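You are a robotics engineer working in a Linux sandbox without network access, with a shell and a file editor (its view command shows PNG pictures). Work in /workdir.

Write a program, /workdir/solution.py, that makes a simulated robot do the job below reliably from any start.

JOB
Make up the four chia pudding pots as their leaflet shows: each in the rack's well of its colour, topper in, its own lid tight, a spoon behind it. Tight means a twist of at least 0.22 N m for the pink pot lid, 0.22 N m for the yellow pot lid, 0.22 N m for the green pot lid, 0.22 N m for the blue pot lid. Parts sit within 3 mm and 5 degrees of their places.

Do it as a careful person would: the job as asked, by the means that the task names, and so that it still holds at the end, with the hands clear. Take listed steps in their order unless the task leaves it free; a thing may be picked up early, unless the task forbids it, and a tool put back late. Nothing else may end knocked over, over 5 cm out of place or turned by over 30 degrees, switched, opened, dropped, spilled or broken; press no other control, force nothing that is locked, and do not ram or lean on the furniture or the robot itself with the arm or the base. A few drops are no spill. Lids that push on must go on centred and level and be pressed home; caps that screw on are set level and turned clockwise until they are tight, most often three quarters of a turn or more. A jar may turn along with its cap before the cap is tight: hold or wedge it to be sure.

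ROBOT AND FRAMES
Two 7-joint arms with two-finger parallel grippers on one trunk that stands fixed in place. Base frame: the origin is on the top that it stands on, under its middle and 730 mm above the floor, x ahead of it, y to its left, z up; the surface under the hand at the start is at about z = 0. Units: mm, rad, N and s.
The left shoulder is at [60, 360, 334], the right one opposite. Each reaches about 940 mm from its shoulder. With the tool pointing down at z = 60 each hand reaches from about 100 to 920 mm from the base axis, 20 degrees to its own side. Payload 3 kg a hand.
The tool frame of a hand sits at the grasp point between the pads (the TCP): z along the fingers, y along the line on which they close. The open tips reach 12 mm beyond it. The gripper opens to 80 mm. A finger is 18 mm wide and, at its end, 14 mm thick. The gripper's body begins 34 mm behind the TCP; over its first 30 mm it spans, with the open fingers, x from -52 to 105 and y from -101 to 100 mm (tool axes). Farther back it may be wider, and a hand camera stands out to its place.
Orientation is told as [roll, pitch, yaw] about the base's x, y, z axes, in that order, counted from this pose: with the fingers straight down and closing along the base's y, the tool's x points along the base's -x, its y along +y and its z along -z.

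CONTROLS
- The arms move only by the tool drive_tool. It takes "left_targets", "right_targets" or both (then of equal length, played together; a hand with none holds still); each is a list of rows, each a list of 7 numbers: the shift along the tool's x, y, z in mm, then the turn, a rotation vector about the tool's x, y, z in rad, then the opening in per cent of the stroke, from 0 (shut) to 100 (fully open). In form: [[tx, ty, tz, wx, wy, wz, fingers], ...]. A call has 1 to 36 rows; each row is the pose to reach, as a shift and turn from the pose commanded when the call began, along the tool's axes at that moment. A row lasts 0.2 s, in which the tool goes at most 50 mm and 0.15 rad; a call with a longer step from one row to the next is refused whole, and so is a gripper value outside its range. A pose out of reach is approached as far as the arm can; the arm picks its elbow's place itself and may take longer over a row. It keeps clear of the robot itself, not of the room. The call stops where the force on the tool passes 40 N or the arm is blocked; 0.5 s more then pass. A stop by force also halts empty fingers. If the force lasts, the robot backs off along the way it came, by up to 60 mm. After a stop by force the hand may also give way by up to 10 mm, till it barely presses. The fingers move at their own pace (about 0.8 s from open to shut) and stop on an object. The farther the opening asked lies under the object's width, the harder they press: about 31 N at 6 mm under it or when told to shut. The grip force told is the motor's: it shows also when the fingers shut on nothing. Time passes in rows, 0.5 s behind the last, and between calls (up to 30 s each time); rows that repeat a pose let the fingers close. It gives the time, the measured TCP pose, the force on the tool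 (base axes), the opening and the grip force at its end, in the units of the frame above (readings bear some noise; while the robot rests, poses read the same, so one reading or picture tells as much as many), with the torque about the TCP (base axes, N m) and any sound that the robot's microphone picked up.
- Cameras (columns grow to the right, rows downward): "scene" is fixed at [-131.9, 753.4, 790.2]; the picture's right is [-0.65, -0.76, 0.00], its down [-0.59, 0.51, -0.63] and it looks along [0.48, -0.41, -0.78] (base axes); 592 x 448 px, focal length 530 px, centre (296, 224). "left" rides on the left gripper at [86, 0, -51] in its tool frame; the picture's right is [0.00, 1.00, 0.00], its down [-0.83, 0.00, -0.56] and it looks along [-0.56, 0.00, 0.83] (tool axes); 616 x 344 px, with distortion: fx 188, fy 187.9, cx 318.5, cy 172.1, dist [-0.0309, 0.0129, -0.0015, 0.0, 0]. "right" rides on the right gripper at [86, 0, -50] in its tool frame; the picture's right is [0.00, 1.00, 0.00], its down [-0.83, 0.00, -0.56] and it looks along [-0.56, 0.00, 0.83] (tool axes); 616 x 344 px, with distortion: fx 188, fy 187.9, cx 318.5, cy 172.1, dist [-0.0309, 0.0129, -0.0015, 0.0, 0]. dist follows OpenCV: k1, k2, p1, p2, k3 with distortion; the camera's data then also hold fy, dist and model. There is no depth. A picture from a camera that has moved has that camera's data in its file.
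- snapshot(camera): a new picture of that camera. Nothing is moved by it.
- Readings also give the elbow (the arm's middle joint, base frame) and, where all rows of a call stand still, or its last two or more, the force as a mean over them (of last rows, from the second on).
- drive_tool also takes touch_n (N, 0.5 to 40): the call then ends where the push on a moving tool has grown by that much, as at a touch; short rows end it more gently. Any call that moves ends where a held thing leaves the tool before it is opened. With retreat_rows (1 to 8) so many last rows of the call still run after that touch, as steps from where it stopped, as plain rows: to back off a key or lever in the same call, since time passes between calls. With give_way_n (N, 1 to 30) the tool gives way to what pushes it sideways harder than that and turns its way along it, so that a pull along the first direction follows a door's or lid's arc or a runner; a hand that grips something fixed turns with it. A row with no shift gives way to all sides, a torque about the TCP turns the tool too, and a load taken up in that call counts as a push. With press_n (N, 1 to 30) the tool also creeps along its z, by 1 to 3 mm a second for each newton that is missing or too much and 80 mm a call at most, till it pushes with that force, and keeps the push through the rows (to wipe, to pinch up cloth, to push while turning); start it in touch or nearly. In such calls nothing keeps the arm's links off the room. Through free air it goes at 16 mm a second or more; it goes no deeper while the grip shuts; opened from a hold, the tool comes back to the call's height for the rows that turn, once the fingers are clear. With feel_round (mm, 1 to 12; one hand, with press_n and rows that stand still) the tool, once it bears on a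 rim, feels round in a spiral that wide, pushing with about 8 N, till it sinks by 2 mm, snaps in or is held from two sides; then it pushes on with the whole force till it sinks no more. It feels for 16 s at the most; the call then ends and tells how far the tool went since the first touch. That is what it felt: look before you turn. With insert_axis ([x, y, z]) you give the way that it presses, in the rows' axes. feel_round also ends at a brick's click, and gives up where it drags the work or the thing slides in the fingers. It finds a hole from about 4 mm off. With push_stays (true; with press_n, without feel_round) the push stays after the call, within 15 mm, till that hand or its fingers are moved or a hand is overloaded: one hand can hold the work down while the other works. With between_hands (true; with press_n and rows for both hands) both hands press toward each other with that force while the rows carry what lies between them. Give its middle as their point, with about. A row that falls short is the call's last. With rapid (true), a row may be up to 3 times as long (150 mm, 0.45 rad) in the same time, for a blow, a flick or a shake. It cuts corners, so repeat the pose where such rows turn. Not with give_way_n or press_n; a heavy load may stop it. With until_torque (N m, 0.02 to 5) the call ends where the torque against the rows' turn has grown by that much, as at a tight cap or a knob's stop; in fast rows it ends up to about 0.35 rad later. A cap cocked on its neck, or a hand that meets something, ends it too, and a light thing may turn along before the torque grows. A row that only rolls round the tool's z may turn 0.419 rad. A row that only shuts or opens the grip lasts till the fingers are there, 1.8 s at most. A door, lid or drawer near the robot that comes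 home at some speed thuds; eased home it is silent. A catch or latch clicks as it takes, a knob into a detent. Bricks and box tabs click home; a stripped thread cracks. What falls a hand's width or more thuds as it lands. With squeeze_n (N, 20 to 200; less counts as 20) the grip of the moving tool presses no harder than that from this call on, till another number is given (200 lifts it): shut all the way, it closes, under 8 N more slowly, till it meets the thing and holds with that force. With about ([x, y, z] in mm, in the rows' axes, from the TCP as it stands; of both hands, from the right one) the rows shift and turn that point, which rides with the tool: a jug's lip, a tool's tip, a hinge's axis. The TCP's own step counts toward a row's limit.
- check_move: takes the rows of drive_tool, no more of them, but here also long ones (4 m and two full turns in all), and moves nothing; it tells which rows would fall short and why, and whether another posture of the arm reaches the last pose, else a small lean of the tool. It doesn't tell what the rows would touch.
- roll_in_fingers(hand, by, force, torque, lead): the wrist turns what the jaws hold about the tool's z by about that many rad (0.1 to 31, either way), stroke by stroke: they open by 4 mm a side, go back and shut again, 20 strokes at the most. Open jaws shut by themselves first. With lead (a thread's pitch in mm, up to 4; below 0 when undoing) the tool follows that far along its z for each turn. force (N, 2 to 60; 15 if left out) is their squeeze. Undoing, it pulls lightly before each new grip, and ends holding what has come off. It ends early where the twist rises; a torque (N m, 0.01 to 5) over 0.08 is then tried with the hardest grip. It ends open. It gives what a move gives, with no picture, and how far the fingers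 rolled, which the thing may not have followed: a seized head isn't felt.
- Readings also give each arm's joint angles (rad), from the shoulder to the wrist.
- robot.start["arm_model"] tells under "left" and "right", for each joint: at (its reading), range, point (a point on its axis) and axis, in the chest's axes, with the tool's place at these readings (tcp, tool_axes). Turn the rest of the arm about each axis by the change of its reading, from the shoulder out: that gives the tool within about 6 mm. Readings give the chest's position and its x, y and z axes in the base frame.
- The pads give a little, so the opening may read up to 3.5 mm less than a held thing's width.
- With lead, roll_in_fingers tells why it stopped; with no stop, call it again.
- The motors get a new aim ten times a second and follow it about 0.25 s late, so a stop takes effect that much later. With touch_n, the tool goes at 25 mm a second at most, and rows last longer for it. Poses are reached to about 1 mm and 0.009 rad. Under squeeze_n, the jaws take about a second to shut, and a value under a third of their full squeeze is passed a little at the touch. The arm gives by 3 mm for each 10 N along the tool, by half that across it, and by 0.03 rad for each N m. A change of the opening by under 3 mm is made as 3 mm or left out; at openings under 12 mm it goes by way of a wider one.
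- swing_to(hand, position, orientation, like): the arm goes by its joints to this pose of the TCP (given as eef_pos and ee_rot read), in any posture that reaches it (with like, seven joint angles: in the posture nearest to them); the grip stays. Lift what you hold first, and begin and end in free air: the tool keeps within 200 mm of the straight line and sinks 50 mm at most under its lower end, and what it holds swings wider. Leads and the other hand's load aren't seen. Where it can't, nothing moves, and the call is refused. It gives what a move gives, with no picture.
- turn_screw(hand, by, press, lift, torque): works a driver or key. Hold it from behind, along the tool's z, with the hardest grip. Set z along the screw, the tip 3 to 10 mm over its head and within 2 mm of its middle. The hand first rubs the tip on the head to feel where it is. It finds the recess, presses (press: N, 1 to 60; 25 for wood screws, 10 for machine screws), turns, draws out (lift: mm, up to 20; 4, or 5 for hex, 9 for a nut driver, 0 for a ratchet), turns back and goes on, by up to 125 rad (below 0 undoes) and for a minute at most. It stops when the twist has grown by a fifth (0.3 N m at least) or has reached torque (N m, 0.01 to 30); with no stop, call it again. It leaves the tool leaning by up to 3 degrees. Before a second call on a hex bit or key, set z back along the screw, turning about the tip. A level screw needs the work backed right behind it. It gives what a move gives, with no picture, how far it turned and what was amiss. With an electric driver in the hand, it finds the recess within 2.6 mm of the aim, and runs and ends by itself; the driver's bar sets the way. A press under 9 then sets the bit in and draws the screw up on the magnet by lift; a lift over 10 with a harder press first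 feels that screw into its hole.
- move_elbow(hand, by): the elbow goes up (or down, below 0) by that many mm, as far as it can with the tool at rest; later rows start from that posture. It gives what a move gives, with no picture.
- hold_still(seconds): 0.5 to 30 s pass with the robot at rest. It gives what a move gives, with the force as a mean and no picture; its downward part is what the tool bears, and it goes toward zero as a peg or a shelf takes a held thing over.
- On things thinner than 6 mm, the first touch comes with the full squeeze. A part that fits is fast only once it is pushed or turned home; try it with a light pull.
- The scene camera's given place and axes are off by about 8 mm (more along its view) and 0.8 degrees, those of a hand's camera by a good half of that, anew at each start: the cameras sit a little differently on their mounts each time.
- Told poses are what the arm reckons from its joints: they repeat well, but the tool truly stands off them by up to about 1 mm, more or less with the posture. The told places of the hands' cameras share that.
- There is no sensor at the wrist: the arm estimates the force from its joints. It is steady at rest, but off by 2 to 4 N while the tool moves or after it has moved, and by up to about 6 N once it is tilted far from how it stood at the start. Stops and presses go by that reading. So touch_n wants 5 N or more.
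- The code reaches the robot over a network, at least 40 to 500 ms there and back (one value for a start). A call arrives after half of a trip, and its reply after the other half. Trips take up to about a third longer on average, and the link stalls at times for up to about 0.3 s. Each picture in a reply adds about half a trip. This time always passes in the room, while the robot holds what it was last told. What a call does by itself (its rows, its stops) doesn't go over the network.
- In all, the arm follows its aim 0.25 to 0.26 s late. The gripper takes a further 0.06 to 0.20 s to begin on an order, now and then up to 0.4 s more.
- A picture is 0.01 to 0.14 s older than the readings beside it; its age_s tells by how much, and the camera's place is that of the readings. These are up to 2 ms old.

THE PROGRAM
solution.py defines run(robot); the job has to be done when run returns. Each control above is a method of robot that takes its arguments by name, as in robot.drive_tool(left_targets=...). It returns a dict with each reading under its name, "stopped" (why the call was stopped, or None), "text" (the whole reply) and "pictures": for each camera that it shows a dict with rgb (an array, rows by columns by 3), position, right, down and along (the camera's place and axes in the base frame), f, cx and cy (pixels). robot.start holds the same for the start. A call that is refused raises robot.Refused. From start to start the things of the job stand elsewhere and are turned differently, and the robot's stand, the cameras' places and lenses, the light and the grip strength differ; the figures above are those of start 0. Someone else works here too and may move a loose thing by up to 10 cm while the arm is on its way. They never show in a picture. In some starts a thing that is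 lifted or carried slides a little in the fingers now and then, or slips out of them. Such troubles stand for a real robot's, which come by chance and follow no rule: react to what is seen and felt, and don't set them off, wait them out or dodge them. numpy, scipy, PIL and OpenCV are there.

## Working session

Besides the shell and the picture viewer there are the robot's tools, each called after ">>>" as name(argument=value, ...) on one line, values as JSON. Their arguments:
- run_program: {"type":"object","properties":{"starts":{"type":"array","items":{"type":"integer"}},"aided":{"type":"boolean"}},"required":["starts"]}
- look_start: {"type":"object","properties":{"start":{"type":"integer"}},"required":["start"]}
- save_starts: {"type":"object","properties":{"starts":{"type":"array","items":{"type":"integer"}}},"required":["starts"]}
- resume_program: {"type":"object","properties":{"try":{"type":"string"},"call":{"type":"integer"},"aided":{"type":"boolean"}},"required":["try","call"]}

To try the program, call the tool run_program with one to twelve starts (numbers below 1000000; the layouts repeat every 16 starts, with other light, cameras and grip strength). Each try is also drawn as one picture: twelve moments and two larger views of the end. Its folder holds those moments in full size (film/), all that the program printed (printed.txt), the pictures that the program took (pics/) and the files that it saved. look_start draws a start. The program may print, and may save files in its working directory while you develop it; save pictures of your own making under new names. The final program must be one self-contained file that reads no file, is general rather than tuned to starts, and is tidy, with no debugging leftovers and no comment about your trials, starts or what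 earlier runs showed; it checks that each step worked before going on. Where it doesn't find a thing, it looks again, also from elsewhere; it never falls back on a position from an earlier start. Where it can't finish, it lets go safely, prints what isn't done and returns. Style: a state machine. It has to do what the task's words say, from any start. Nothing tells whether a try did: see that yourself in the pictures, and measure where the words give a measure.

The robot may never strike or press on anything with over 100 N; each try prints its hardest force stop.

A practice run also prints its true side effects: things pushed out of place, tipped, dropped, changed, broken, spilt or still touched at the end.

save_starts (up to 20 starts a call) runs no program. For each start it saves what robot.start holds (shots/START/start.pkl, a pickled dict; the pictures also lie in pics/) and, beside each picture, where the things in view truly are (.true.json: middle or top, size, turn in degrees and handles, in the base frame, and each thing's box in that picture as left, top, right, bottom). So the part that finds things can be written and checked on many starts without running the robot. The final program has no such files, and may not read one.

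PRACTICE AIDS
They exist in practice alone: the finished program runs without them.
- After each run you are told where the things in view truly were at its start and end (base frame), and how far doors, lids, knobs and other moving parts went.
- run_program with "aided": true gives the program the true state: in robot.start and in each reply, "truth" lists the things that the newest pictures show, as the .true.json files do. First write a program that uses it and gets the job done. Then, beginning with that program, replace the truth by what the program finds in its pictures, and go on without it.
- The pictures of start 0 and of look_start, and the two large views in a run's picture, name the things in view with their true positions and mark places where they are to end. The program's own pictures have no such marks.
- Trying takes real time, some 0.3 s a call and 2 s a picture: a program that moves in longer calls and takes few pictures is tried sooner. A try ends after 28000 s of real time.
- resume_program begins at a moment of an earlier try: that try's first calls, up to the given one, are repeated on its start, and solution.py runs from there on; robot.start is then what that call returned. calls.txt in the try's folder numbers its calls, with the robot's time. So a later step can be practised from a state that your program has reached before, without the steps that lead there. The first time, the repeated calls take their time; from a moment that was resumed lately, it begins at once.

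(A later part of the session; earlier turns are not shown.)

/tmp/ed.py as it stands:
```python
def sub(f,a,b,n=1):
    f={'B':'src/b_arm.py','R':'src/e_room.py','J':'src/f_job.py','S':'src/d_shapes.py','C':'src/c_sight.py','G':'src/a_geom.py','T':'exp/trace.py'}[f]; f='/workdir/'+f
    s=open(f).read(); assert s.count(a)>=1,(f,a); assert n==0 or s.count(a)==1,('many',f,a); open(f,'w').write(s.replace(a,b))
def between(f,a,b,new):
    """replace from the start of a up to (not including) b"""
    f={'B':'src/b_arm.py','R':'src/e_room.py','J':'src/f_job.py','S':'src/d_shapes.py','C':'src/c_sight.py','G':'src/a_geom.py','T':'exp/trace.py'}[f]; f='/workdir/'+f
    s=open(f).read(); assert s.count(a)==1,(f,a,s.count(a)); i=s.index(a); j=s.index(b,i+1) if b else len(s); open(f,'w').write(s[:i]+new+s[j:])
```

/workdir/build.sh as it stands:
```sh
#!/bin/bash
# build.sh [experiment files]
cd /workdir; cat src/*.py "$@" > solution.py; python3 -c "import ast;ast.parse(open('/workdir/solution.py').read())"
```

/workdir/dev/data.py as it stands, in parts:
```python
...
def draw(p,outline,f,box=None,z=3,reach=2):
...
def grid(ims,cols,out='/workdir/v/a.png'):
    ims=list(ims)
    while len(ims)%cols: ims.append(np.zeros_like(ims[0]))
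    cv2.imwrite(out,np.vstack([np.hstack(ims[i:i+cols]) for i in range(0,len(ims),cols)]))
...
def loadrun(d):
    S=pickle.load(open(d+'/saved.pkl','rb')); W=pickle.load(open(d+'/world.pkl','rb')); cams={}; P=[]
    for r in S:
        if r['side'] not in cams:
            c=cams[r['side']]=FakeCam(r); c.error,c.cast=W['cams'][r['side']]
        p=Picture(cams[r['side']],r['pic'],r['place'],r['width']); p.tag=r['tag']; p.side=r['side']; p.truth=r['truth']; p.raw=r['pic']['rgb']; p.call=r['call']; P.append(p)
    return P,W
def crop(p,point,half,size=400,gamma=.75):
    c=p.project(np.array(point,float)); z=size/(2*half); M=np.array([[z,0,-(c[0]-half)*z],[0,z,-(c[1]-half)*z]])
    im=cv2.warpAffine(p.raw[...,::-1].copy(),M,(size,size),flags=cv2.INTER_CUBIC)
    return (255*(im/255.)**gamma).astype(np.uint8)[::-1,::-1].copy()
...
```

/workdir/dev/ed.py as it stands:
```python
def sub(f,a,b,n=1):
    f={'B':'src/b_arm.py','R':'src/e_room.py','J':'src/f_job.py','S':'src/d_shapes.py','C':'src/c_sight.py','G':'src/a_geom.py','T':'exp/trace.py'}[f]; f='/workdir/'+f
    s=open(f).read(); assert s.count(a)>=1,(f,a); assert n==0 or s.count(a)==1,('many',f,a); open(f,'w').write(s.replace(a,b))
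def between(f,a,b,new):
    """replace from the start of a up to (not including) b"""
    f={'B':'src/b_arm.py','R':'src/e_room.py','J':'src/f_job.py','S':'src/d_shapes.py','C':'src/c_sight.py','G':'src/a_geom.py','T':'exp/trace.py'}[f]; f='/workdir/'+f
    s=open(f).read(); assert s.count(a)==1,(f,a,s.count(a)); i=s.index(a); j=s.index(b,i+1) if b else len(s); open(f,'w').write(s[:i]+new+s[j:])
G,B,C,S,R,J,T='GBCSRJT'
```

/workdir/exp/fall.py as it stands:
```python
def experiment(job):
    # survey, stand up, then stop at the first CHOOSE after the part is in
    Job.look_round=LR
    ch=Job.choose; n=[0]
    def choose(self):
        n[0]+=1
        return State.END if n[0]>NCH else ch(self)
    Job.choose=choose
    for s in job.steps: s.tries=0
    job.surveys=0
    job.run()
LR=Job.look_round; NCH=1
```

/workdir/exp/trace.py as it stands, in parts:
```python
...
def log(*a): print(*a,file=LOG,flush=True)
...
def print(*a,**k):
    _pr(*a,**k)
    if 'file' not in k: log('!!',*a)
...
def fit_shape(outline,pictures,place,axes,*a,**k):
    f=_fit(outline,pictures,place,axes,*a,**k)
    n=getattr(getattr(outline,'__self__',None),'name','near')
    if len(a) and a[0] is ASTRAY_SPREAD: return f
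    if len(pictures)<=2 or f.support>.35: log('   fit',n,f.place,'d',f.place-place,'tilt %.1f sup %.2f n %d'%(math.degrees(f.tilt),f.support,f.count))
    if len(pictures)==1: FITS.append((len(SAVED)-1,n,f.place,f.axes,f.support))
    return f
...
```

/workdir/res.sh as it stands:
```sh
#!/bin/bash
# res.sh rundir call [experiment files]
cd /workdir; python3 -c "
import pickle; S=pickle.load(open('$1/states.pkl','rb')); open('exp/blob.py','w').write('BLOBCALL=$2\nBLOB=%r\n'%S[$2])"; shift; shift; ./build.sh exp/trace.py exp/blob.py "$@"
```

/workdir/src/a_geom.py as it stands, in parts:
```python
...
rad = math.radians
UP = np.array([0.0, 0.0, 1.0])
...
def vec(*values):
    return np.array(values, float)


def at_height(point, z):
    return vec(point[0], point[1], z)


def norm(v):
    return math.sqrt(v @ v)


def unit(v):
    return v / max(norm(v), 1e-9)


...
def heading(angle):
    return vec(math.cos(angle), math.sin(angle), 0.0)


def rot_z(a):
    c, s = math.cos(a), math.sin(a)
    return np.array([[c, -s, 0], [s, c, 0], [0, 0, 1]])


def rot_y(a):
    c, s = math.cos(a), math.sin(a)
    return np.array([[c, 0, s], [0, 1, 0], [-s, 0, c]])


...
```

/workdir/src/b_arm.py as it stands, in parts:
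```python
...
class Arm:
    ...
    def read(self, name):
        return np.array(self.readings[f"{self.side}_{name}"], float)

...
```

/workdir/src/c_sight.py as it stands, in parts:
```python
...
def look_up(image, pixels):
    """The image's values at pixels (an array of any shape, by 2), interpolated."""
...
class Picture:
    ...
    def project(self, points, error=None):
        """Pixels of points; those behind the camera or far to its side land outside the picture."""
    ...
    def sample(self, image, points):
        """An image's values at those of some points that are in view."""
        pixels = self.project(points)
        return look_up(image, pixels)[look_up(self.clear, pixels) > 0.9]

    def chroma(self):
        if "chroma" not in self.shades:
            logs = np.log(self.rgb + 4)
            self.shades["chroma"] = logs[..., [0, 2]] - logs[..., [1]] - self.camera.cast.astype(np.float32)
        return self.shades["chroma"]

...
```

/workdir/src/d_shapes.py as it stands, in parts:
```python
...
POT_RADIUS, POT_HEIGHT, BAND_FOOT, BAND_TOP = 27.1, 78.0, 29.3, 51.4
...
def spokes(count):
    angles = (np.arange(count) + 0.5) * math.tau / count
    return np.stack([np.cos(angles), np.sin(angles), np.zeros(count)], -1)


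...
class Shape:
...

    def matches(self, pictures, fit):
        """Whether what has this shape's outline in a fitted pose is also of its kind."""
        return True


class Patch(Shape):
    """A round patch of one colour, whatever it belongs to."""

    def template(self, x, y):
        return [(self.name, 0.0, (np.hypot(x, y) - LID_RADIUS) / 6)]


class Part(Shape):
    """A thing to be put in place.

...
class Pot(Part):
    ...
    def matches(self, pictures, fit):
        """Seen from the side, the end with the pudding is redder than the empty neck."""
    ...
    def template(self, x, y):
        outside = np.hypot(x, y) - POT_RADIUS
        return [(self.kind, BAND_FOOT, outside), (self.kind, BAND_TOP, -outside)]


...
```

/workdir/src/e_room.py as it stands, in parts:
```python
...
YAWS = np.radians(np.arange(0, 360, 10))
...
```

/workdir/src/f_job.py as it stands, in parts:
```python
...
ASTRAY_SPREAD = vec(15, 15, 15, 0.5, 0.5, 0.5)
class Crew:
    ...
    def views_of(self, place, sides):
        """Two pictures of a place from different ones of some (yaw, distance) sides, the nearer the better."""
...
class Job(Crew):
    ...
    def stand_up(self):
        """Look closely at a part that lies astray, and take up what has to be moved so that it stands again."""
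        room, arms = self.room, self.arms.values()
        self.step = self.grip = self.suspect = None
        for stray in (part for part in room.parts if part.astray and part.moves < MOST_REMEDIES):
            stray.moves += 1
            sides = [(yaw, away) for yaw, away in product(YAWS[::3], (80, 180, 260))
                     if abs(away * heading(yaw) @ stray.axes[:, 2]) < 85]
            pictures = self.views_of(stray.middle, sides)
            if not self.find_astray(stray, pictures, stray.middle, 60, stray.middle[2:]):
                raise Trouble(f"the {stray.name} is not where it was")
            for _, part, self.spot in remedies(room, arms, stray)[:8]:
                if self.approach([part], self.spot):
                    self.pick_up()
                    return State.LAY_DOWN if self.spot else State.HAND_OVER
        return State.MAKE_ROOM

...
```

>>> resume_program(try="054_start1057", call=212)

```text
start 1057: the program ran to its end; ended at 780 s after 88 calls; force stops 0; side effects: none; picture: runs/060_start1057/film.png
truly, at the start (base frame, mm): white pot rack middle [334.0, 148.0, 20.0], turned -90.0 degrees; pink pudding pot middle [390.0, -167.0, 39.0], turned -106.0 degrees; strawberry topper middle [110.0, -144.0, 13.0], turned -77.0 degrees; bamboo spoon middle [466.0, 183.0, 20.0], turned 89.0 degrees; yellow pudding pot middle [449.0, 326.0, 39.0], turned -119.0 degrees; granola topper middle [195.0, 371.0, 13.0], turned -103.0 degrees; bamboo spoon middle [465.0, 137.0, 20.0], turned 89.0 degrees; green pudding pot middle [377.0, 461.0, 39.0], turned -89.0 degrees; strawberry topper middle [227.0, 295.0, 13.0], turned -85.0 degrees; bamboo spoon middle [464.0, 91.0, 20.0], turned 89.0 degrees; blue pudding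 pot middle [478.0, -68.0, 39.0], turned -109.0 degrees; granola topper middle [347.0, -84.0, 13.0], turned -163.0 degrees; bamboo spoon middle [463.0, 45.0, 20.0], turned 89.0 degrees; pink pot lid middle [198.0, 465.0, 14.0], turned -78.0 degrees; yellow pot lid middle [240.0, -107.0, 14.0], turned -66.0 degrees; green pot lid middle [470.0, -173.0, 14.0], turned 0.0 degrees
truly, at the end (base frame, mm): white pot rack middle [334.0, 148.0, 20.0], turned -90.0 degrees; pink pudding pot middle [318.0, 278.0, 45.0], turned 145.0 degrees; bamboo spoon middle [466.0, 183.0, 20.0], turned 89.0 degrees; yellow pudding pot middle [319.0, 192.0, 45.0], turned -164.0 degrees; granola topper middle [195.0, 371.0, 13.0], turned -103.0 degrees; bamboo spoon middle [465.0, 137.0, 20.0], turned 89.0 degrees; green pudding pot middle [304.0, 103.0, 44.0], turned -105.0 degrees; strawberry topper middle [162.0, 254.0, 13.0], turned -82.0 degrees; bamboo spoon middle [464.0, 91.0, 20.0], turned 89.0 degrees; blue pudding pot middle [320.0, 19.0, 45.0], turned -80.0 degrees; granola topper middle [347.0, -84.0, 13.0], turned -163.0 degrees; bamboo spoon middle [463.0, 45.0, 20.0], turned 89.0 degrees; pink pot lid middle [198.0, 465.0, 14.0], turned -78.0 degrees; yellow pot lid middle [240.0, -107.0, 14.0], turned -66.0 degrees; green pot lid middle [470.0, -173.0, 14.0], turned 0.0 degrees; blue pot lid middle [554.0, 466.0, 14.0], turned -102.0 degrees
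green pot in its well: the part has not been found
```

```bash
cd /workdir && cat sl.sh; ./sl.sh runs/060_start1057 | cut -c1-220 | tail -70
```

```text
#!/bin/bash
# sl.sh rundir : the log of the stray handling
grep -v "check\|fit \|move_elbow\| pic " $1/log.txt | awk '/^#/ && !/STOP|SOUND/ {next} {print}' | sed 's/STOP stopped in row \([0-9]*\) ([a-z]* hand): the \([a-z]*\) .*/STOP \2/' | awk '/^== /{f=($2~/stand_up|hand_over|lay_down|release|set_down|look_round/)} f||/^!!|^DROP/' | grep -v "^== \(stand_up\|look_round\|release\)" | cut -c1-${W:-150}
   find_astray True [('green pot', array([302.8, 103.7,  41.7]), 69, -175)]
   find_astray True [('green pot', array([300.6, 103.3,  45. ]), 112, 4)]
!! green pot in its well: the part has not been found
   find_astray True [('green pot', array([303.6, 103.8,  44.2]), 70, -175)]
   find_astray True [('green pot', array([301. , 103.1,  44.9]), 111, 4)]
```

View /workdir/runs/060_start1057/film.png

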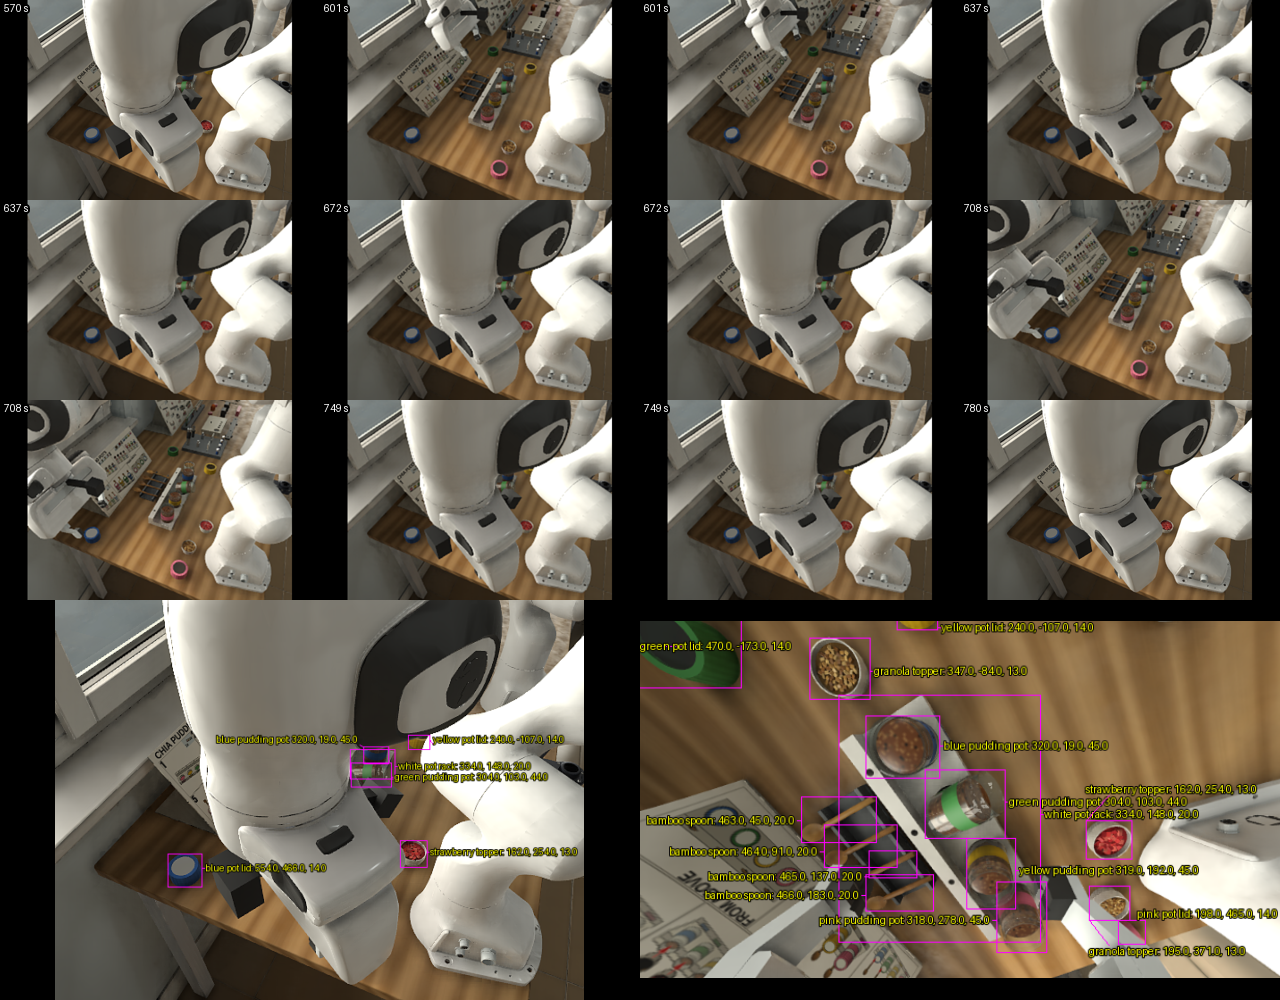

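```bash
cd /workdir && cat dev/data.py | head -70; cat dev/t_ends.py; grep -n " pic \|find_astray" runs/060_start1057/log.txt | head -30
```

```text
import sys,glob,pickle,importlib,types,os
import numpy as np, cv2
src=''.join(open(f).read() for f in sorted(glob.glob('/workdir/src/*.py')))
exec(compile(src,'sol','exec'))
class FakeCam:
    def __init__(s,rec):
        place,axes=told_pose(rec['pic']); s.seat=rec['axes'].T@(place-rec['place']),rec['axes'].T@axes
        s.error=np.zeros(6); s.cast=np.zeros(2)
def load(d):
    S=pickle.load(open(d+'/saved.pkl','rb')); cams={}; P=[]
    for r in S:
        c=cams.setdefault(r['side'],FakeCam(r)); p=Picture(c,r['pic'],r['place'],r['width']); p.tag=r['tag']; p.side=r['side']; p.truth=r['truth']; p.raw=r['pic']['rgb']; P.append(p)
    return cams,P
def alltruth(P):
    T={}
    for p in P:
        for t in p.truth: T[(t['name'],)+tuple(int(round(v/8)) for v in t['centre'][:2])]=t
    out=[]
    for t in T.values():
        if not any(o['name']==t['name'] and np.hypot(*(np.array(o['centre'])-t['centre'])[:2])<8 for o in out): out.append(t)
    return out
def draw(p,outline,f,box=None,z=3,reach=2):
    pts,found,nrm,n=trace(outline,p,f.place,f.axes,p.camera.error,reach)
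    E=np.vstack([p.project(f.place+e.points@f.axes.T) for e in outline(f.axes.T@(p.eye-f.place))])
    if box is None:
        c=(E.min(0)+E.max(0))/2; h=(E.max(0)-E.min(0)).max()/2+8; box=(c[0]-h,c[1]-h,2*h,2*h); z=z/(2*h)
    M=np.array([[z,0,-box[0]*z],[0,z,-box[1]*z]],float)
    im=cv2.warpAffine(p.raw[...,::-1].copy(),M,(int(round(box[2]*z)),int(round(box[3]*z))),flags=cv2.INTER_CUBIC)
    im=(255*(im/255.)**.75).astype(np.uint8)
    for A,col in ((E,(0,0,255)),(found,(0,255,255))):
        for q in A: cv2.circle(im,tuple(int(v) for v in np.clip((M@[*q,1])*16,-1e5,1e5)),16,col,-1,cv2.LINE_AA,4)
    return im[::-1,::-1].copy()
def grid(ims,cols,out='/workdir/v/a.png'):
    ims=list(ims)
    while len(ims)%cols: ims.append(np.zeros_like(ims[0]))
    cv2.imwrite(out,np.vstack([np.hstack(ims[i:i+cols]) for i in range(0,len(ims),cols)]))
def ready(d):
    cams,P=load(d); T=alltruth(P); rack=Rack(); rk=[t for t in T if 'rack' in t['name']][0]
    rack.place=at_height(rk['centre'],0); rack.axes=rot_z(rad(rk['yaw']+90))
    for s in cams:
        ps=[p for p in P if p.side==s]
        f=fit_shape(rack.outline,ps,rack.place,rack.axes,rack.spread,(10,8,6,4,3,2,2),calibrate=True); cams[s].error=f.camera_error
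        pts=rack.point(np.array([(x,y,RAIL_TOP) for x in (37,41,45) for y in np.r_[-110:-60:5,-25:26:5,60:110:5]]))
        cams[s].cast=np.median(np.vstack([look_up(p.chroma(),p.project(pts))[look_up(p.clear,p.project(pts))>.9] for p in ps]),0)
    for p in P: p.renew()
    return P,T,rack
def loadrun(d):
    S=pickle.load(open(d+'/saved.pkl','rb')); W=pickle.load(open(d+'/world.pkl','rb')); cams={}; P=[]
    for r in S:
        if r['side'] not in cams:
            c=cams[r['side']]=FakeCam(r); c.error,c.cast=W['cams'][r['side']]
        p=Picture(cams[r['side']],r['pic'],r['place'],r['width']); p.tag=r['tag']; p.side=r['side']; p.truth=r['truth']; p.raw=r['pic']['rgb']; p.call=r['call']; P.append(p)
    return P,W
def crop(p,point,half,size=400,gamma=.75):
    c=p.project(np.array(point,float)); z=size/(2*half); M=np.array([[z,0,-(c[0]-half)*z],[0,z,-(c[1]-half)*z]])
    im=cv2.warpAffine(p.raw[...,::-1].copy(),M,(size,size),flags=cv2.INTER_CUBIC)
    return (255*(im/255.)**gamma).astype(np.uint8)[::-1,::-1].copy()
class Dummy:
    Refused=KeyError
def loadjob(d,call=None):
    import io,zlib,base64
    S=pickle.load(open(d+'/states.pkl','rb')); k=max(c for c in S if call is None or c<=call)
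    class Un(pickle.Unpickler):
        def persistent_load(s,i): return Dummy if i=='ROBOT' else KeyError if i=='REFUSED' else eval(i)
    job=Un(io.BytesIO(zlib.decompress(base64.b85decode(S[k])))).load(); c=job.room.clutter.astype(float); job.room.clutter=np.where(c<0,c,VOXEL*(ndimage.distance_transform_edt(c>0)-.5))
    return job
exec(open('/workdir/dev/data.py').read())
def test(d,idx,mid,tilt,bear,kind):
    P,W=loadrun(d); p=Pot('p',kind); axes=rot_z(rad(bear))@rot_y(rad(tilt)); mid=vec(*mid); out=[]
    for i in idx:
        if i>=len(P): continue
        q=P[i]
        if norm(q.eye-mid)>400 or look_up(q.clear,q.project(mid[None]))[0]<.9: continue
        c=unit(q.eye-mid)@axes[:,2]; r=[]
        ch=q.chroma(); feats=[ch[...,0], np.log(q.rgb[...,1]+4), ch[...,1]]
        for f in feats:
            v=[q.sample(f,mid+np.vstack([rr*spokes(8)+s*z*UP for z in (24,28,32) for rr in (8,16)])@axes.T) for s in (-1,1)]
            r.append(np.median(v[0])-np.median(v[1]))
        out.append((c,*r))
    out=np.array(sorted(out,key=lambda o:o[0])); np.set_printoptions(precision=2,suppress=True,linewidth=200); print(d,kind); print(out[::max(1,len(out)//14)].T)
test('runs/059_start1057',range(0,90),(303.3,103.4,44),69,-175,'green')
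test('runs/056_start1004',range(19,35),(192.5,-93.5,27),90,13,'pink')
test('runs/056_start1004',range(19,35),(213,17.7,27),90,-49,'blue')
test('runs/056_start1004',range(19,35),(116,46,27),90,-51,'green')
test('runs/056_start1003',range(19,35),(116,23,27),90,101,'blue')
4:#216 pic 0
7:#220 pic 1
12:#227 pic 2
15:#231 pic 3
61:#235 pic 4
63:#238 pic 5
67:#244 pic 6
69:#247 pic 7
70:   find_astray True [('green pot', array([302.8, 103.7,  41.7]), 69, -175)]
74:#251 pic 8
77:#255 pic 9
78:   find_astray True [('green pot', array([300.6, 103.3,  45. ]), 112, 4)]
90:#261 pic 10
93:#265 pic 11
98:#272 pic 12
101:#276 pic 13
148:#279 pic 14
150:#282 pic 15
155:#289 pic 16
158:#293 pic 17
159:   find_astray True [('green pot', array([303.6, 103.8,  44.2]), 70, -175)]
163:#297 pic 18
165:#300 pic 19
166:   find_astray True [('green pot', array([301. , 103.1,  44.9]), 111, 4)]
```

```bash
cd /workdir && cat > dev/t_ends2.py <<'EOF'
exec(open('/workdir/dev/data.py').read())
np.set_printoptions(precision=2,suppress=True,linewidth=200)
P,W=loadrun('runs/060_start1057'); ims=[]
pot=Pot('p','green'); pot.astray=True
for idx in ((8,9),(18,19)):
  ps=[P[i] for i in idx]
  for tilt,bear in ((69,-175),(111,5)):
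    axes=rot_z(rad(bear))@rot_y(rad(tilt)); mid=vec(303,103.5,44)
    f=fit_shape(pot.outline,ps,mid-39*axes[:,2],axes,ASTRAY_SPREAD,(12,8,5,3,2))
    print(idx,tilt,f.place+39*f.axes[:,2],f.support,f.count,pot.matches(ps,f),[(round(unit(p.eye-mid)@f.axes[:,2],2),pot.matches([p],f)) for p in ps])
    for p in ps:
        ends=[f.place + np.vstack([12 * spokes(8) + z * UP for z in heights]) @ f.axes.T for heights in ((8, 12, 16), (66, 70, 74))]
        print('   ',[ (len(v),round(float(np.median(v)),2)) for v in (p.sample(p.chroma()[...,0],e) for e in ends)])
    if tilt==69: ims+=[draw(p,pot.outline,f,z=320,box=None) for p in ps]; ims+=[crop(p,mid,50,320) for p in ps]
grid(ims,4)
EOF
python3 dev/t_ends2.py
```

```text
(8, 9) 69 [303.32 103.39  44.56] 0.797979797979798 158 True [(np.float64(0.66), True), (np.float64(0.54), True)]
    [(24, -0.33), (24, 0.3)]
    [(24, -0.34), (24, 0.12)]
(8, 9) 111 [300.78 103.2   45.62] 0.797979797979798 158 True [(np.float64(-0.66), True), (np.float64(-0.55), True)]
    [(24, 0.34), (24, -0.33)]
    [(24, 0.12), (24, -0.27)]
(18, 19) 69 [303.42 103.16  44.67] 0.803030303030303 159 True [(np.float64(0.66), True), (np.float64(0.54), True)]
    [(24, -0.34), (24, 0.3)]
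    [(24, -0.34), (24, 0.1)]
(18, 19) 111 [300.85 102.99  45.61] 0.803030303030303 159 True [(np.float64(-0.66), True), (np.float64(-0.54), True)]
    [(24, 0.33), (24, -0.32)]
    [(24, 0.13), (24, -0.3)]
```

View /workdir/v/a.png

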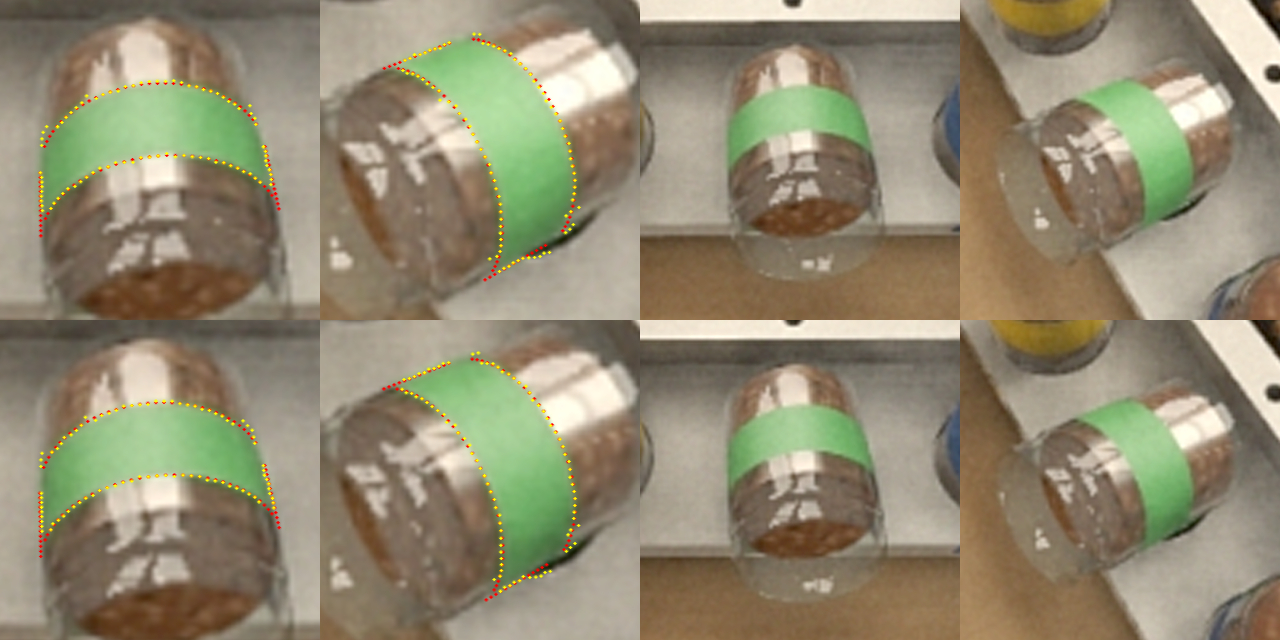

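```bash
cd /workdir && cat > dev/t_ends.py <<'EOF'
exec(open('/workdir/dev/data.py').read())
def test(d,idx,mid,tilt,bear,kind):
    P,W=loadrun(d); p=Pot('p',kind); p.astray=True; axes=rot_z(rad(bear))@rot_y(rad(tilt)); mid=vec(*mid); out=[]
    Q=[P[i] for i in idx if i<len(P) and norm(P[i].eye-mid)<400 and look_up(P[i].clear,P[i].project(mid[None]))[0]>.9]
    f=fit_shape(p.outline,sorted(Q,key=lambda q:norm(q.eye-mid))[:4],mid-39*axes[:,2],axes,ASTRAY_SPREAD,(12,8,5,3,2)); axes=f.axes; mid=f.place+39*axes[:,2]
    for q in Q:
        eye=unit(q.eye-mid)@axes; r=[]
        ch=q.chroma(); feats=[ch[...,0], ch[...,0]+ch[...,1]*.6, np.log(q.rgb[...,1]+4)]
        ring=21*spokes(48); near=ring@unit(eye*(1,1,0))*np.sign(eye[2])
        for ft in feats:
            v=[q.sample(ft,mid+(ring[s*near<-16]+s*33.5*UP)@axes.T) for s in (-1,1)]
            r.append(np.median(v[0])-np.median(v[1]) if min(map(len,v)) else np.nan)
        out.append((eye[2],*r))
    out=np.array(sorted(out,key=lambda o:o[0])); np.set_printoptions(precision=2,suppress=True,linewidth=200); print(d,kind,mid,f.support); print(out[::max(1,len(out)//14)].T)
test('runs/059_start1057',range(0,90),(303.3,103.4,44),69,-175,'green')
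test('runs/060_start1057',range(0,90),(303.3,103.4,44),69,-175,'green')
test('runs/056_start1004',range(19,35),(192.5,-93.5,27),90,13,'pink')
test('runs/056_start1004',range(19,35),(213,17.7,27),90,-49,'blue')
test('runs/056_start1004',range(19,35),(116,46,27),90,-51,'green')
test('runs/056_start1003',range(19,35),(116,23,27),90,101,'blue')
EOF
python3 dev/t_ends.py 2>&1 | grep -v Warn
```

```text
runs/059_start1057 green [303.98 103.43  43.08] 0.7774869109947644
[[ 0.05  0.05  0.05  0.06  0.1   0.11  0.22  0.22  0.24  0.24  0.25  0.49  0.54  0.54  0.54  0.54  0.59  0.81  0.81]
 [ 0.16  0.17  0.18  0.19  0.13  0.11  0.06  0.02  0.05  0.03  0.02  0.03  0.   -0.02 -0.01 -0.01  0.09  0.13  0.15]
 [ 0.11  0.11  0.12  0.13  0.11  0.11  0.09  0.07  0.07  0.05  0.07  0.06  0.06  0.04  0.04  0.05  0.08  0.1   0.12]
 [-0.39 -0.3  -0.33 -0.42 -0.1  -0.11  0.12  0.18  0.08  0.1   0.27  0.29  0.28  0.32  0.3   0.33  0.1  -0.14  0.02]]
runs/060_start1057 green [303.34 103.3   44.65] 0.797979797979798
[[ 0.11  0.23  0.24  0.54  0.55  0.66  0.66]
 [ 0.15  0.06  0.05 -0.01 -0.01  0.1   0.11]
 [ 0.11  0.1   0.08  0.04  0.06  0.08  0.1 ]
 [-0.17  0.08  0.22  0.46  0.49  0.13  0.11]]
runs/056_start1004 pink [192.24 -93.3   26.1 ] 0.9290953545232273
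[[-0.24  0.15  0.35  0.49]
 [ 0.15  0.19  0.1   0.13]
 [ 0.08  0.16  0.15  0.14]
 [-0.91 -0.46 -0.43 -0.42]]
runs/056_start1004 blue [213.22  17.5   26.02] 0.9655172413793104
[[-0.25 -0.24 -0.01  0.    0.07  0.24]
 [ 0.09  0.08  0.11  0.21  0.17  0.14]
 [ 0.05  0.06  0.1   0.15  0.14  0.11]
 [-0.56 -0.48 -0.26 -0.28 -0.39 -0.19]]
runs/056_start1004 green [113.55  48.12  26.22] 0.9427792915531336
[[ 0.09  0.13  0.26  0.31  0.33  0.46]
 [-0.1  -0.15 -0.12   nan -0.14 -0.19]
 [-0.08 -0.13 -0.08   nan -0.06 -0.09]
 [-0.04  0.35  0.25   nan  0.31  0.62]]
runs/056_start1003 blue [115.01  22.78  23.76] 0.9532163742690059
[[ 0.14  0.23]
 [ 0.08  0.21]
 [ 0.1   0.15]
 [-0.02 -0.51]]
```

```bash
cd /workdir && cat > /tmp/e1.py <<'EOF'
exec(open('/workdir/dev/ed.py').read())
between(S,'''    def matches(self, pictures, fit):
        """Seen from the side, the end''','''    def template(self, x, y):
        outside = np.hypot(x, y) - POT_RADIUS''','''    def matches(self, pictures, fit):
        """The end with the pudding is rosier than the empty neck, where each stands out from the rest."""
        if not self.astray or fit.tilt < rad(30):
            return True
        ring, leads = (POT_RADIUS - 6) * spokes(48), [0.0]
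        for picture in pictures:
            eye = (picture.eye - fit.place) @ fit.axes - POT_HEIGHT / 2 * UP
            near = ring @ unit(at_height(eye, 0)) * np.sign(eye[2])
            ends = ring[near > 16] + 5.5 * UP, ring[near < -16] + (POT_HEIGHT - 5.5) * UP
            pudding, neck = (picture.sample(picture.chroma(), fit.place + end @ fit.axes.T) @ (1, 0.6) for end in ends)
            leads += [np.median(pudding) - np.median(neck)] if len(pudding) and len(neck) else []
        return sum(leads) >= 0

''')
sub(J,'''            sides = [(yaw, away) for yaw, away in product(YAWS[::3], (80, 180, 260))
                     if abs(away * heading(yaw) @ stray.axes[:, 2]) < 85]
            pictures = self.views_of(stray.middle, sides)
''','''            pictures = self.views_of(stray.middle, list(product(YAWS[::3], (80, 180, 260))))
''')
EOF
python3 /tmp/e1.py;  ./res.sh runs/054_start1057 212 exp/fall.py && echo ok
```

```text
ok
```

>>> resume_program(try="054_start1057", call=212)

```text
start 1057: the program ran to its end; ended at 904 s after 140 calls; force stops 0; side effects: none; picture: runs/061_start1057/film.png
truly, at the start (base frame, mm): white pot rack middle [334.0, 148.0, 20.0], turned -90.0 degrees; pink pudding pot middle [390.0, -167.0, 39.0], turned -106.0 degrees; strawberry topper middle [110.0, -144.0, 13.0], turned -77.0 degrees; bamboo spoon middle [466.0, 183.0, 20.0], turned 89.0 degrees; yellow pudding pot middle [449.0, 326.0, 39.0], turned -119.0 degrees; granola topper middle [195.0, 371.0, 13.0], turned -103.0 degrees; bamboo spoon middle [465.0, 137.0, 20.0], turned 89.0 degrees; green pudding pot middle [377.0, 461.0, 39.0], turned -89.0 degrees; strawberry topper middle [227.0, 295.0, 13.0], turned -85.0 degrees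; bamboo spoon middle [464.0, 91.0, 20.0], turned 89.0 degrees; blue pudding pot middle [478.0, -68.0, 39.0], turned -109.0 degrees; granola topper middle [347.0, -84.0, 13.0], turned -163.0 degrees; bamboo spoon middle [463.0, 45.0, 20.0], turned 89.0 degrees; pink pot lid middle [198.0, 465.0, 14.0], turned -78.0 degrees; yellow pot lid middle [240.0, -107.0, 14.0], turned -66.0 degrees; green pot lid middle [470.0, -173.0, 14.0], turned 0.0 degrees
truly, at the end (base frame, mm): white pot rack middle [334.0, 148.0, 20.0], turned -90.0 degrees; pink pudding pot middle [318.0, 278.0, 45.0], turned 145.0 degrees; bamboo spoon middle [466.0, 183.0, 20.0], turned 89.0 degrees; yellow pudding pot middle [319.0, 192.0, 45.0], turned -164.0 degrees; granola topper middle [195.0, 371.0, 13.0], turned -103.0 degrees; bamboo spoon middle [465.0, 137.0, 20.0], turned 89.0 degrees; green pudding pot middle [320.0, 105.0, 45.0], turned 15.0 degrees; strawberry topper middle [162.0, 254.0, 13.0], turned -82.0 degrees; bamboo spoon middle [464.0, 91.0, 20.0], turned 89.0 degrees; blue pudding pot middle [320.0, 19.0, 45.0], turned -80.0 degrees; granola topper middle [347.0, -84.0, 13.0], turned -163.0 degrees; bamboo spoon middle [463.0, 45.0, 20.0], turned 89.0 degrees; pink pot lid middle [198.0, 465.0, 14.0], turned -78.0 degrees; yellow pot lid middle [240.0, -107.0, 14.0], turned -66.0 degrees; blue pot lid middle [554.0, 466.0, 14.0], turned -102.0 degrees; grey spoon comb middle [449.0, 114.0, 10.0], turned -91.0 degrees
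Looking round: the green pot is not where it was
```

```bash
cd /workdir && ./sl.sh runs/061_start1057 | cut -c1-220 | tail -70
```

```text
   find_astray True [('green pot', array([303.4, 103.5,  42.4]), 69, -176)]
   find_astray True [('green pot', array([302.4, 103.4,  45.6]), 68, -176)]
   approach left green pot [338.4 106.   31. ] cost 23 yaw 4 lean -12 hold 60.0+0 tilt 0
!! Looking round: the green pot is not where it was
   find_astray True [('green pot', array([303.2, 103.5,  43.3]), 69, -175)]
   find_astray True [('green pot', array([303.1, 103.6,  44.4]), 69, -175)]
   approach right green pot [339.4 106.5  30.2] cost 58 yaw -175 lean 40 hold 60.0+0 tilt 0
== lay_down 
   measure_load [28.4  0.3 53.6] lean -29.1
#328 r8 t862 [180.   88.3  61.1] [ 80. -29.] F [-0.6  2.2 -0.9] Mz 0.05 w53.0 touch_n=7.0 STOP force
```

```bash
cd /workdir && grep -n -B6 "not where it was" runs/061_start1057/log.txt | cut -c1-170; cat > /tmp/t.py <<'EOF'
exec(open('/workdir/dev/data.py').read())
np.set_printoptions(precision=2,suppress=True,linewidth=200)
P,W=loadrun('runs/061_start1057'); ims=[]
pot=Pot('p','green'); pot.astray=True
p=P[10]; axes=rot_z(rad(-176))@rot_y(rad(68)); mid=vec(302.4,103.4,45.6)
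f=fit_shape(pot.outline,[p],mid-39*axes[:,2],axes,pot.spread,(8,5,3,2)); print(f.support,pot.matches([p],f),unit(p.eye-mid)@axes)
grid([draw(p,pot.outline,f,z=400),crop(p,mid,130,400)],2)
EOF
python3 /tmp/t.py
```

```text
75-#258 r3 t698 [ 221.1 -636.8  400.1] [-59.7  -0.2] F [-0.7  2.5 -0.8] Mz 0.19 w80.0
76-#260 l23 t704 [269.6 100.3 149.2] [  4.1 -12.2] F [-0.4 -0.5  0.5] Mz 0.03 w80.0
77-#261 move_elbow t706 [0.604, -0.304, 0.346, 3.0, -0.246, 0.319, 1.243] [28.1, 347.9, 658.9] None
78-   approach left green pot [338.4 106.   31. ] cost 23 yaw 4 lean -12 hold 60.0+0 tilt 0
79-#263 pic 10
80-   fit green pot [337.6 106.1  31. ] d [-0.8  0.1  0. ] tilt 68.0 sup 0.61 n 54
81:!! Looking round: the green pot is not where it was
0.627906976744186 False [-0.43  0.01  0.9 ]
```

View /workdir/v/a.png

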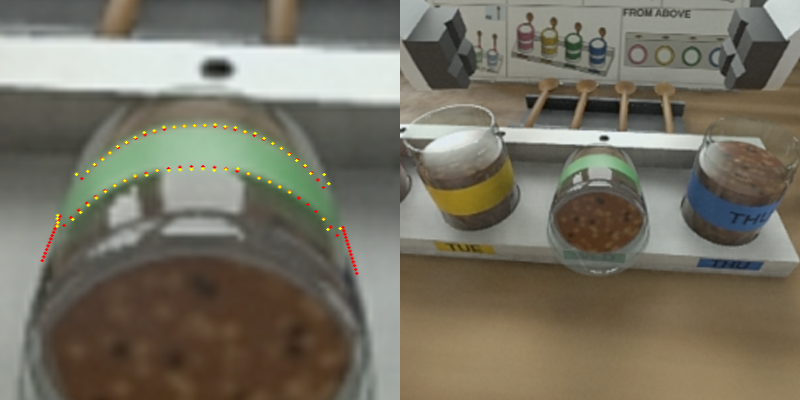

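```bash
cd /workdir && cat > /tmp/e1.py <<'EOF'
exec(open('/workdir/dev/ed.py').read())
sub(S,'''            leads += [np.median(pudding) - np.median(neck)] if len(pudding) and len(neck) else []
''','''            if len(pudding) and len(neck) and abs(unit(eye)[2]) < 0.75:
                leads.append(np.median(pudding) - np.median(neck))
''')
EOF
python3 /tmp/e1.py; cp -r src src_v062; ./build.sh exp/trace.py; cat lg.sh tr.sh
```

```text
#!/bin/bash
# lg.sh rundir [from-pattern]
d=${1:-$(ls -d /workdir/runs/* | tail -1)}
sed -n "/${2:-^STATE}/,\$p" $d/log.txt | grep -v "check\|fit near\| pic \|move_elbow" | awk '/^#/ && !/touch|press|STOP|SOUND/ {next} {print}' | sed 's/STOP stopped in row \([0-9]*\) ([a-z]* hand): the \([a-z]*\) .*/STOP \2/' | cut -c1-${W:-140}
#!/bin/bash
# tr.sh rundir [before] : the log lines that lead to each trouble
grep -v "check\|fit near\|move_elbow" $1/log.txt | awk '/^#/ && !/touch|press|STOP|SOUND| pic / {next} {print}' | sed 's/STOP stopped in row \([0-9]*\) ([a-z]* hand): the \([a-z]*\) .*/STOP \2/' | grep -B${2:-7} "^!!" | cut -c1-${W:-135}
```

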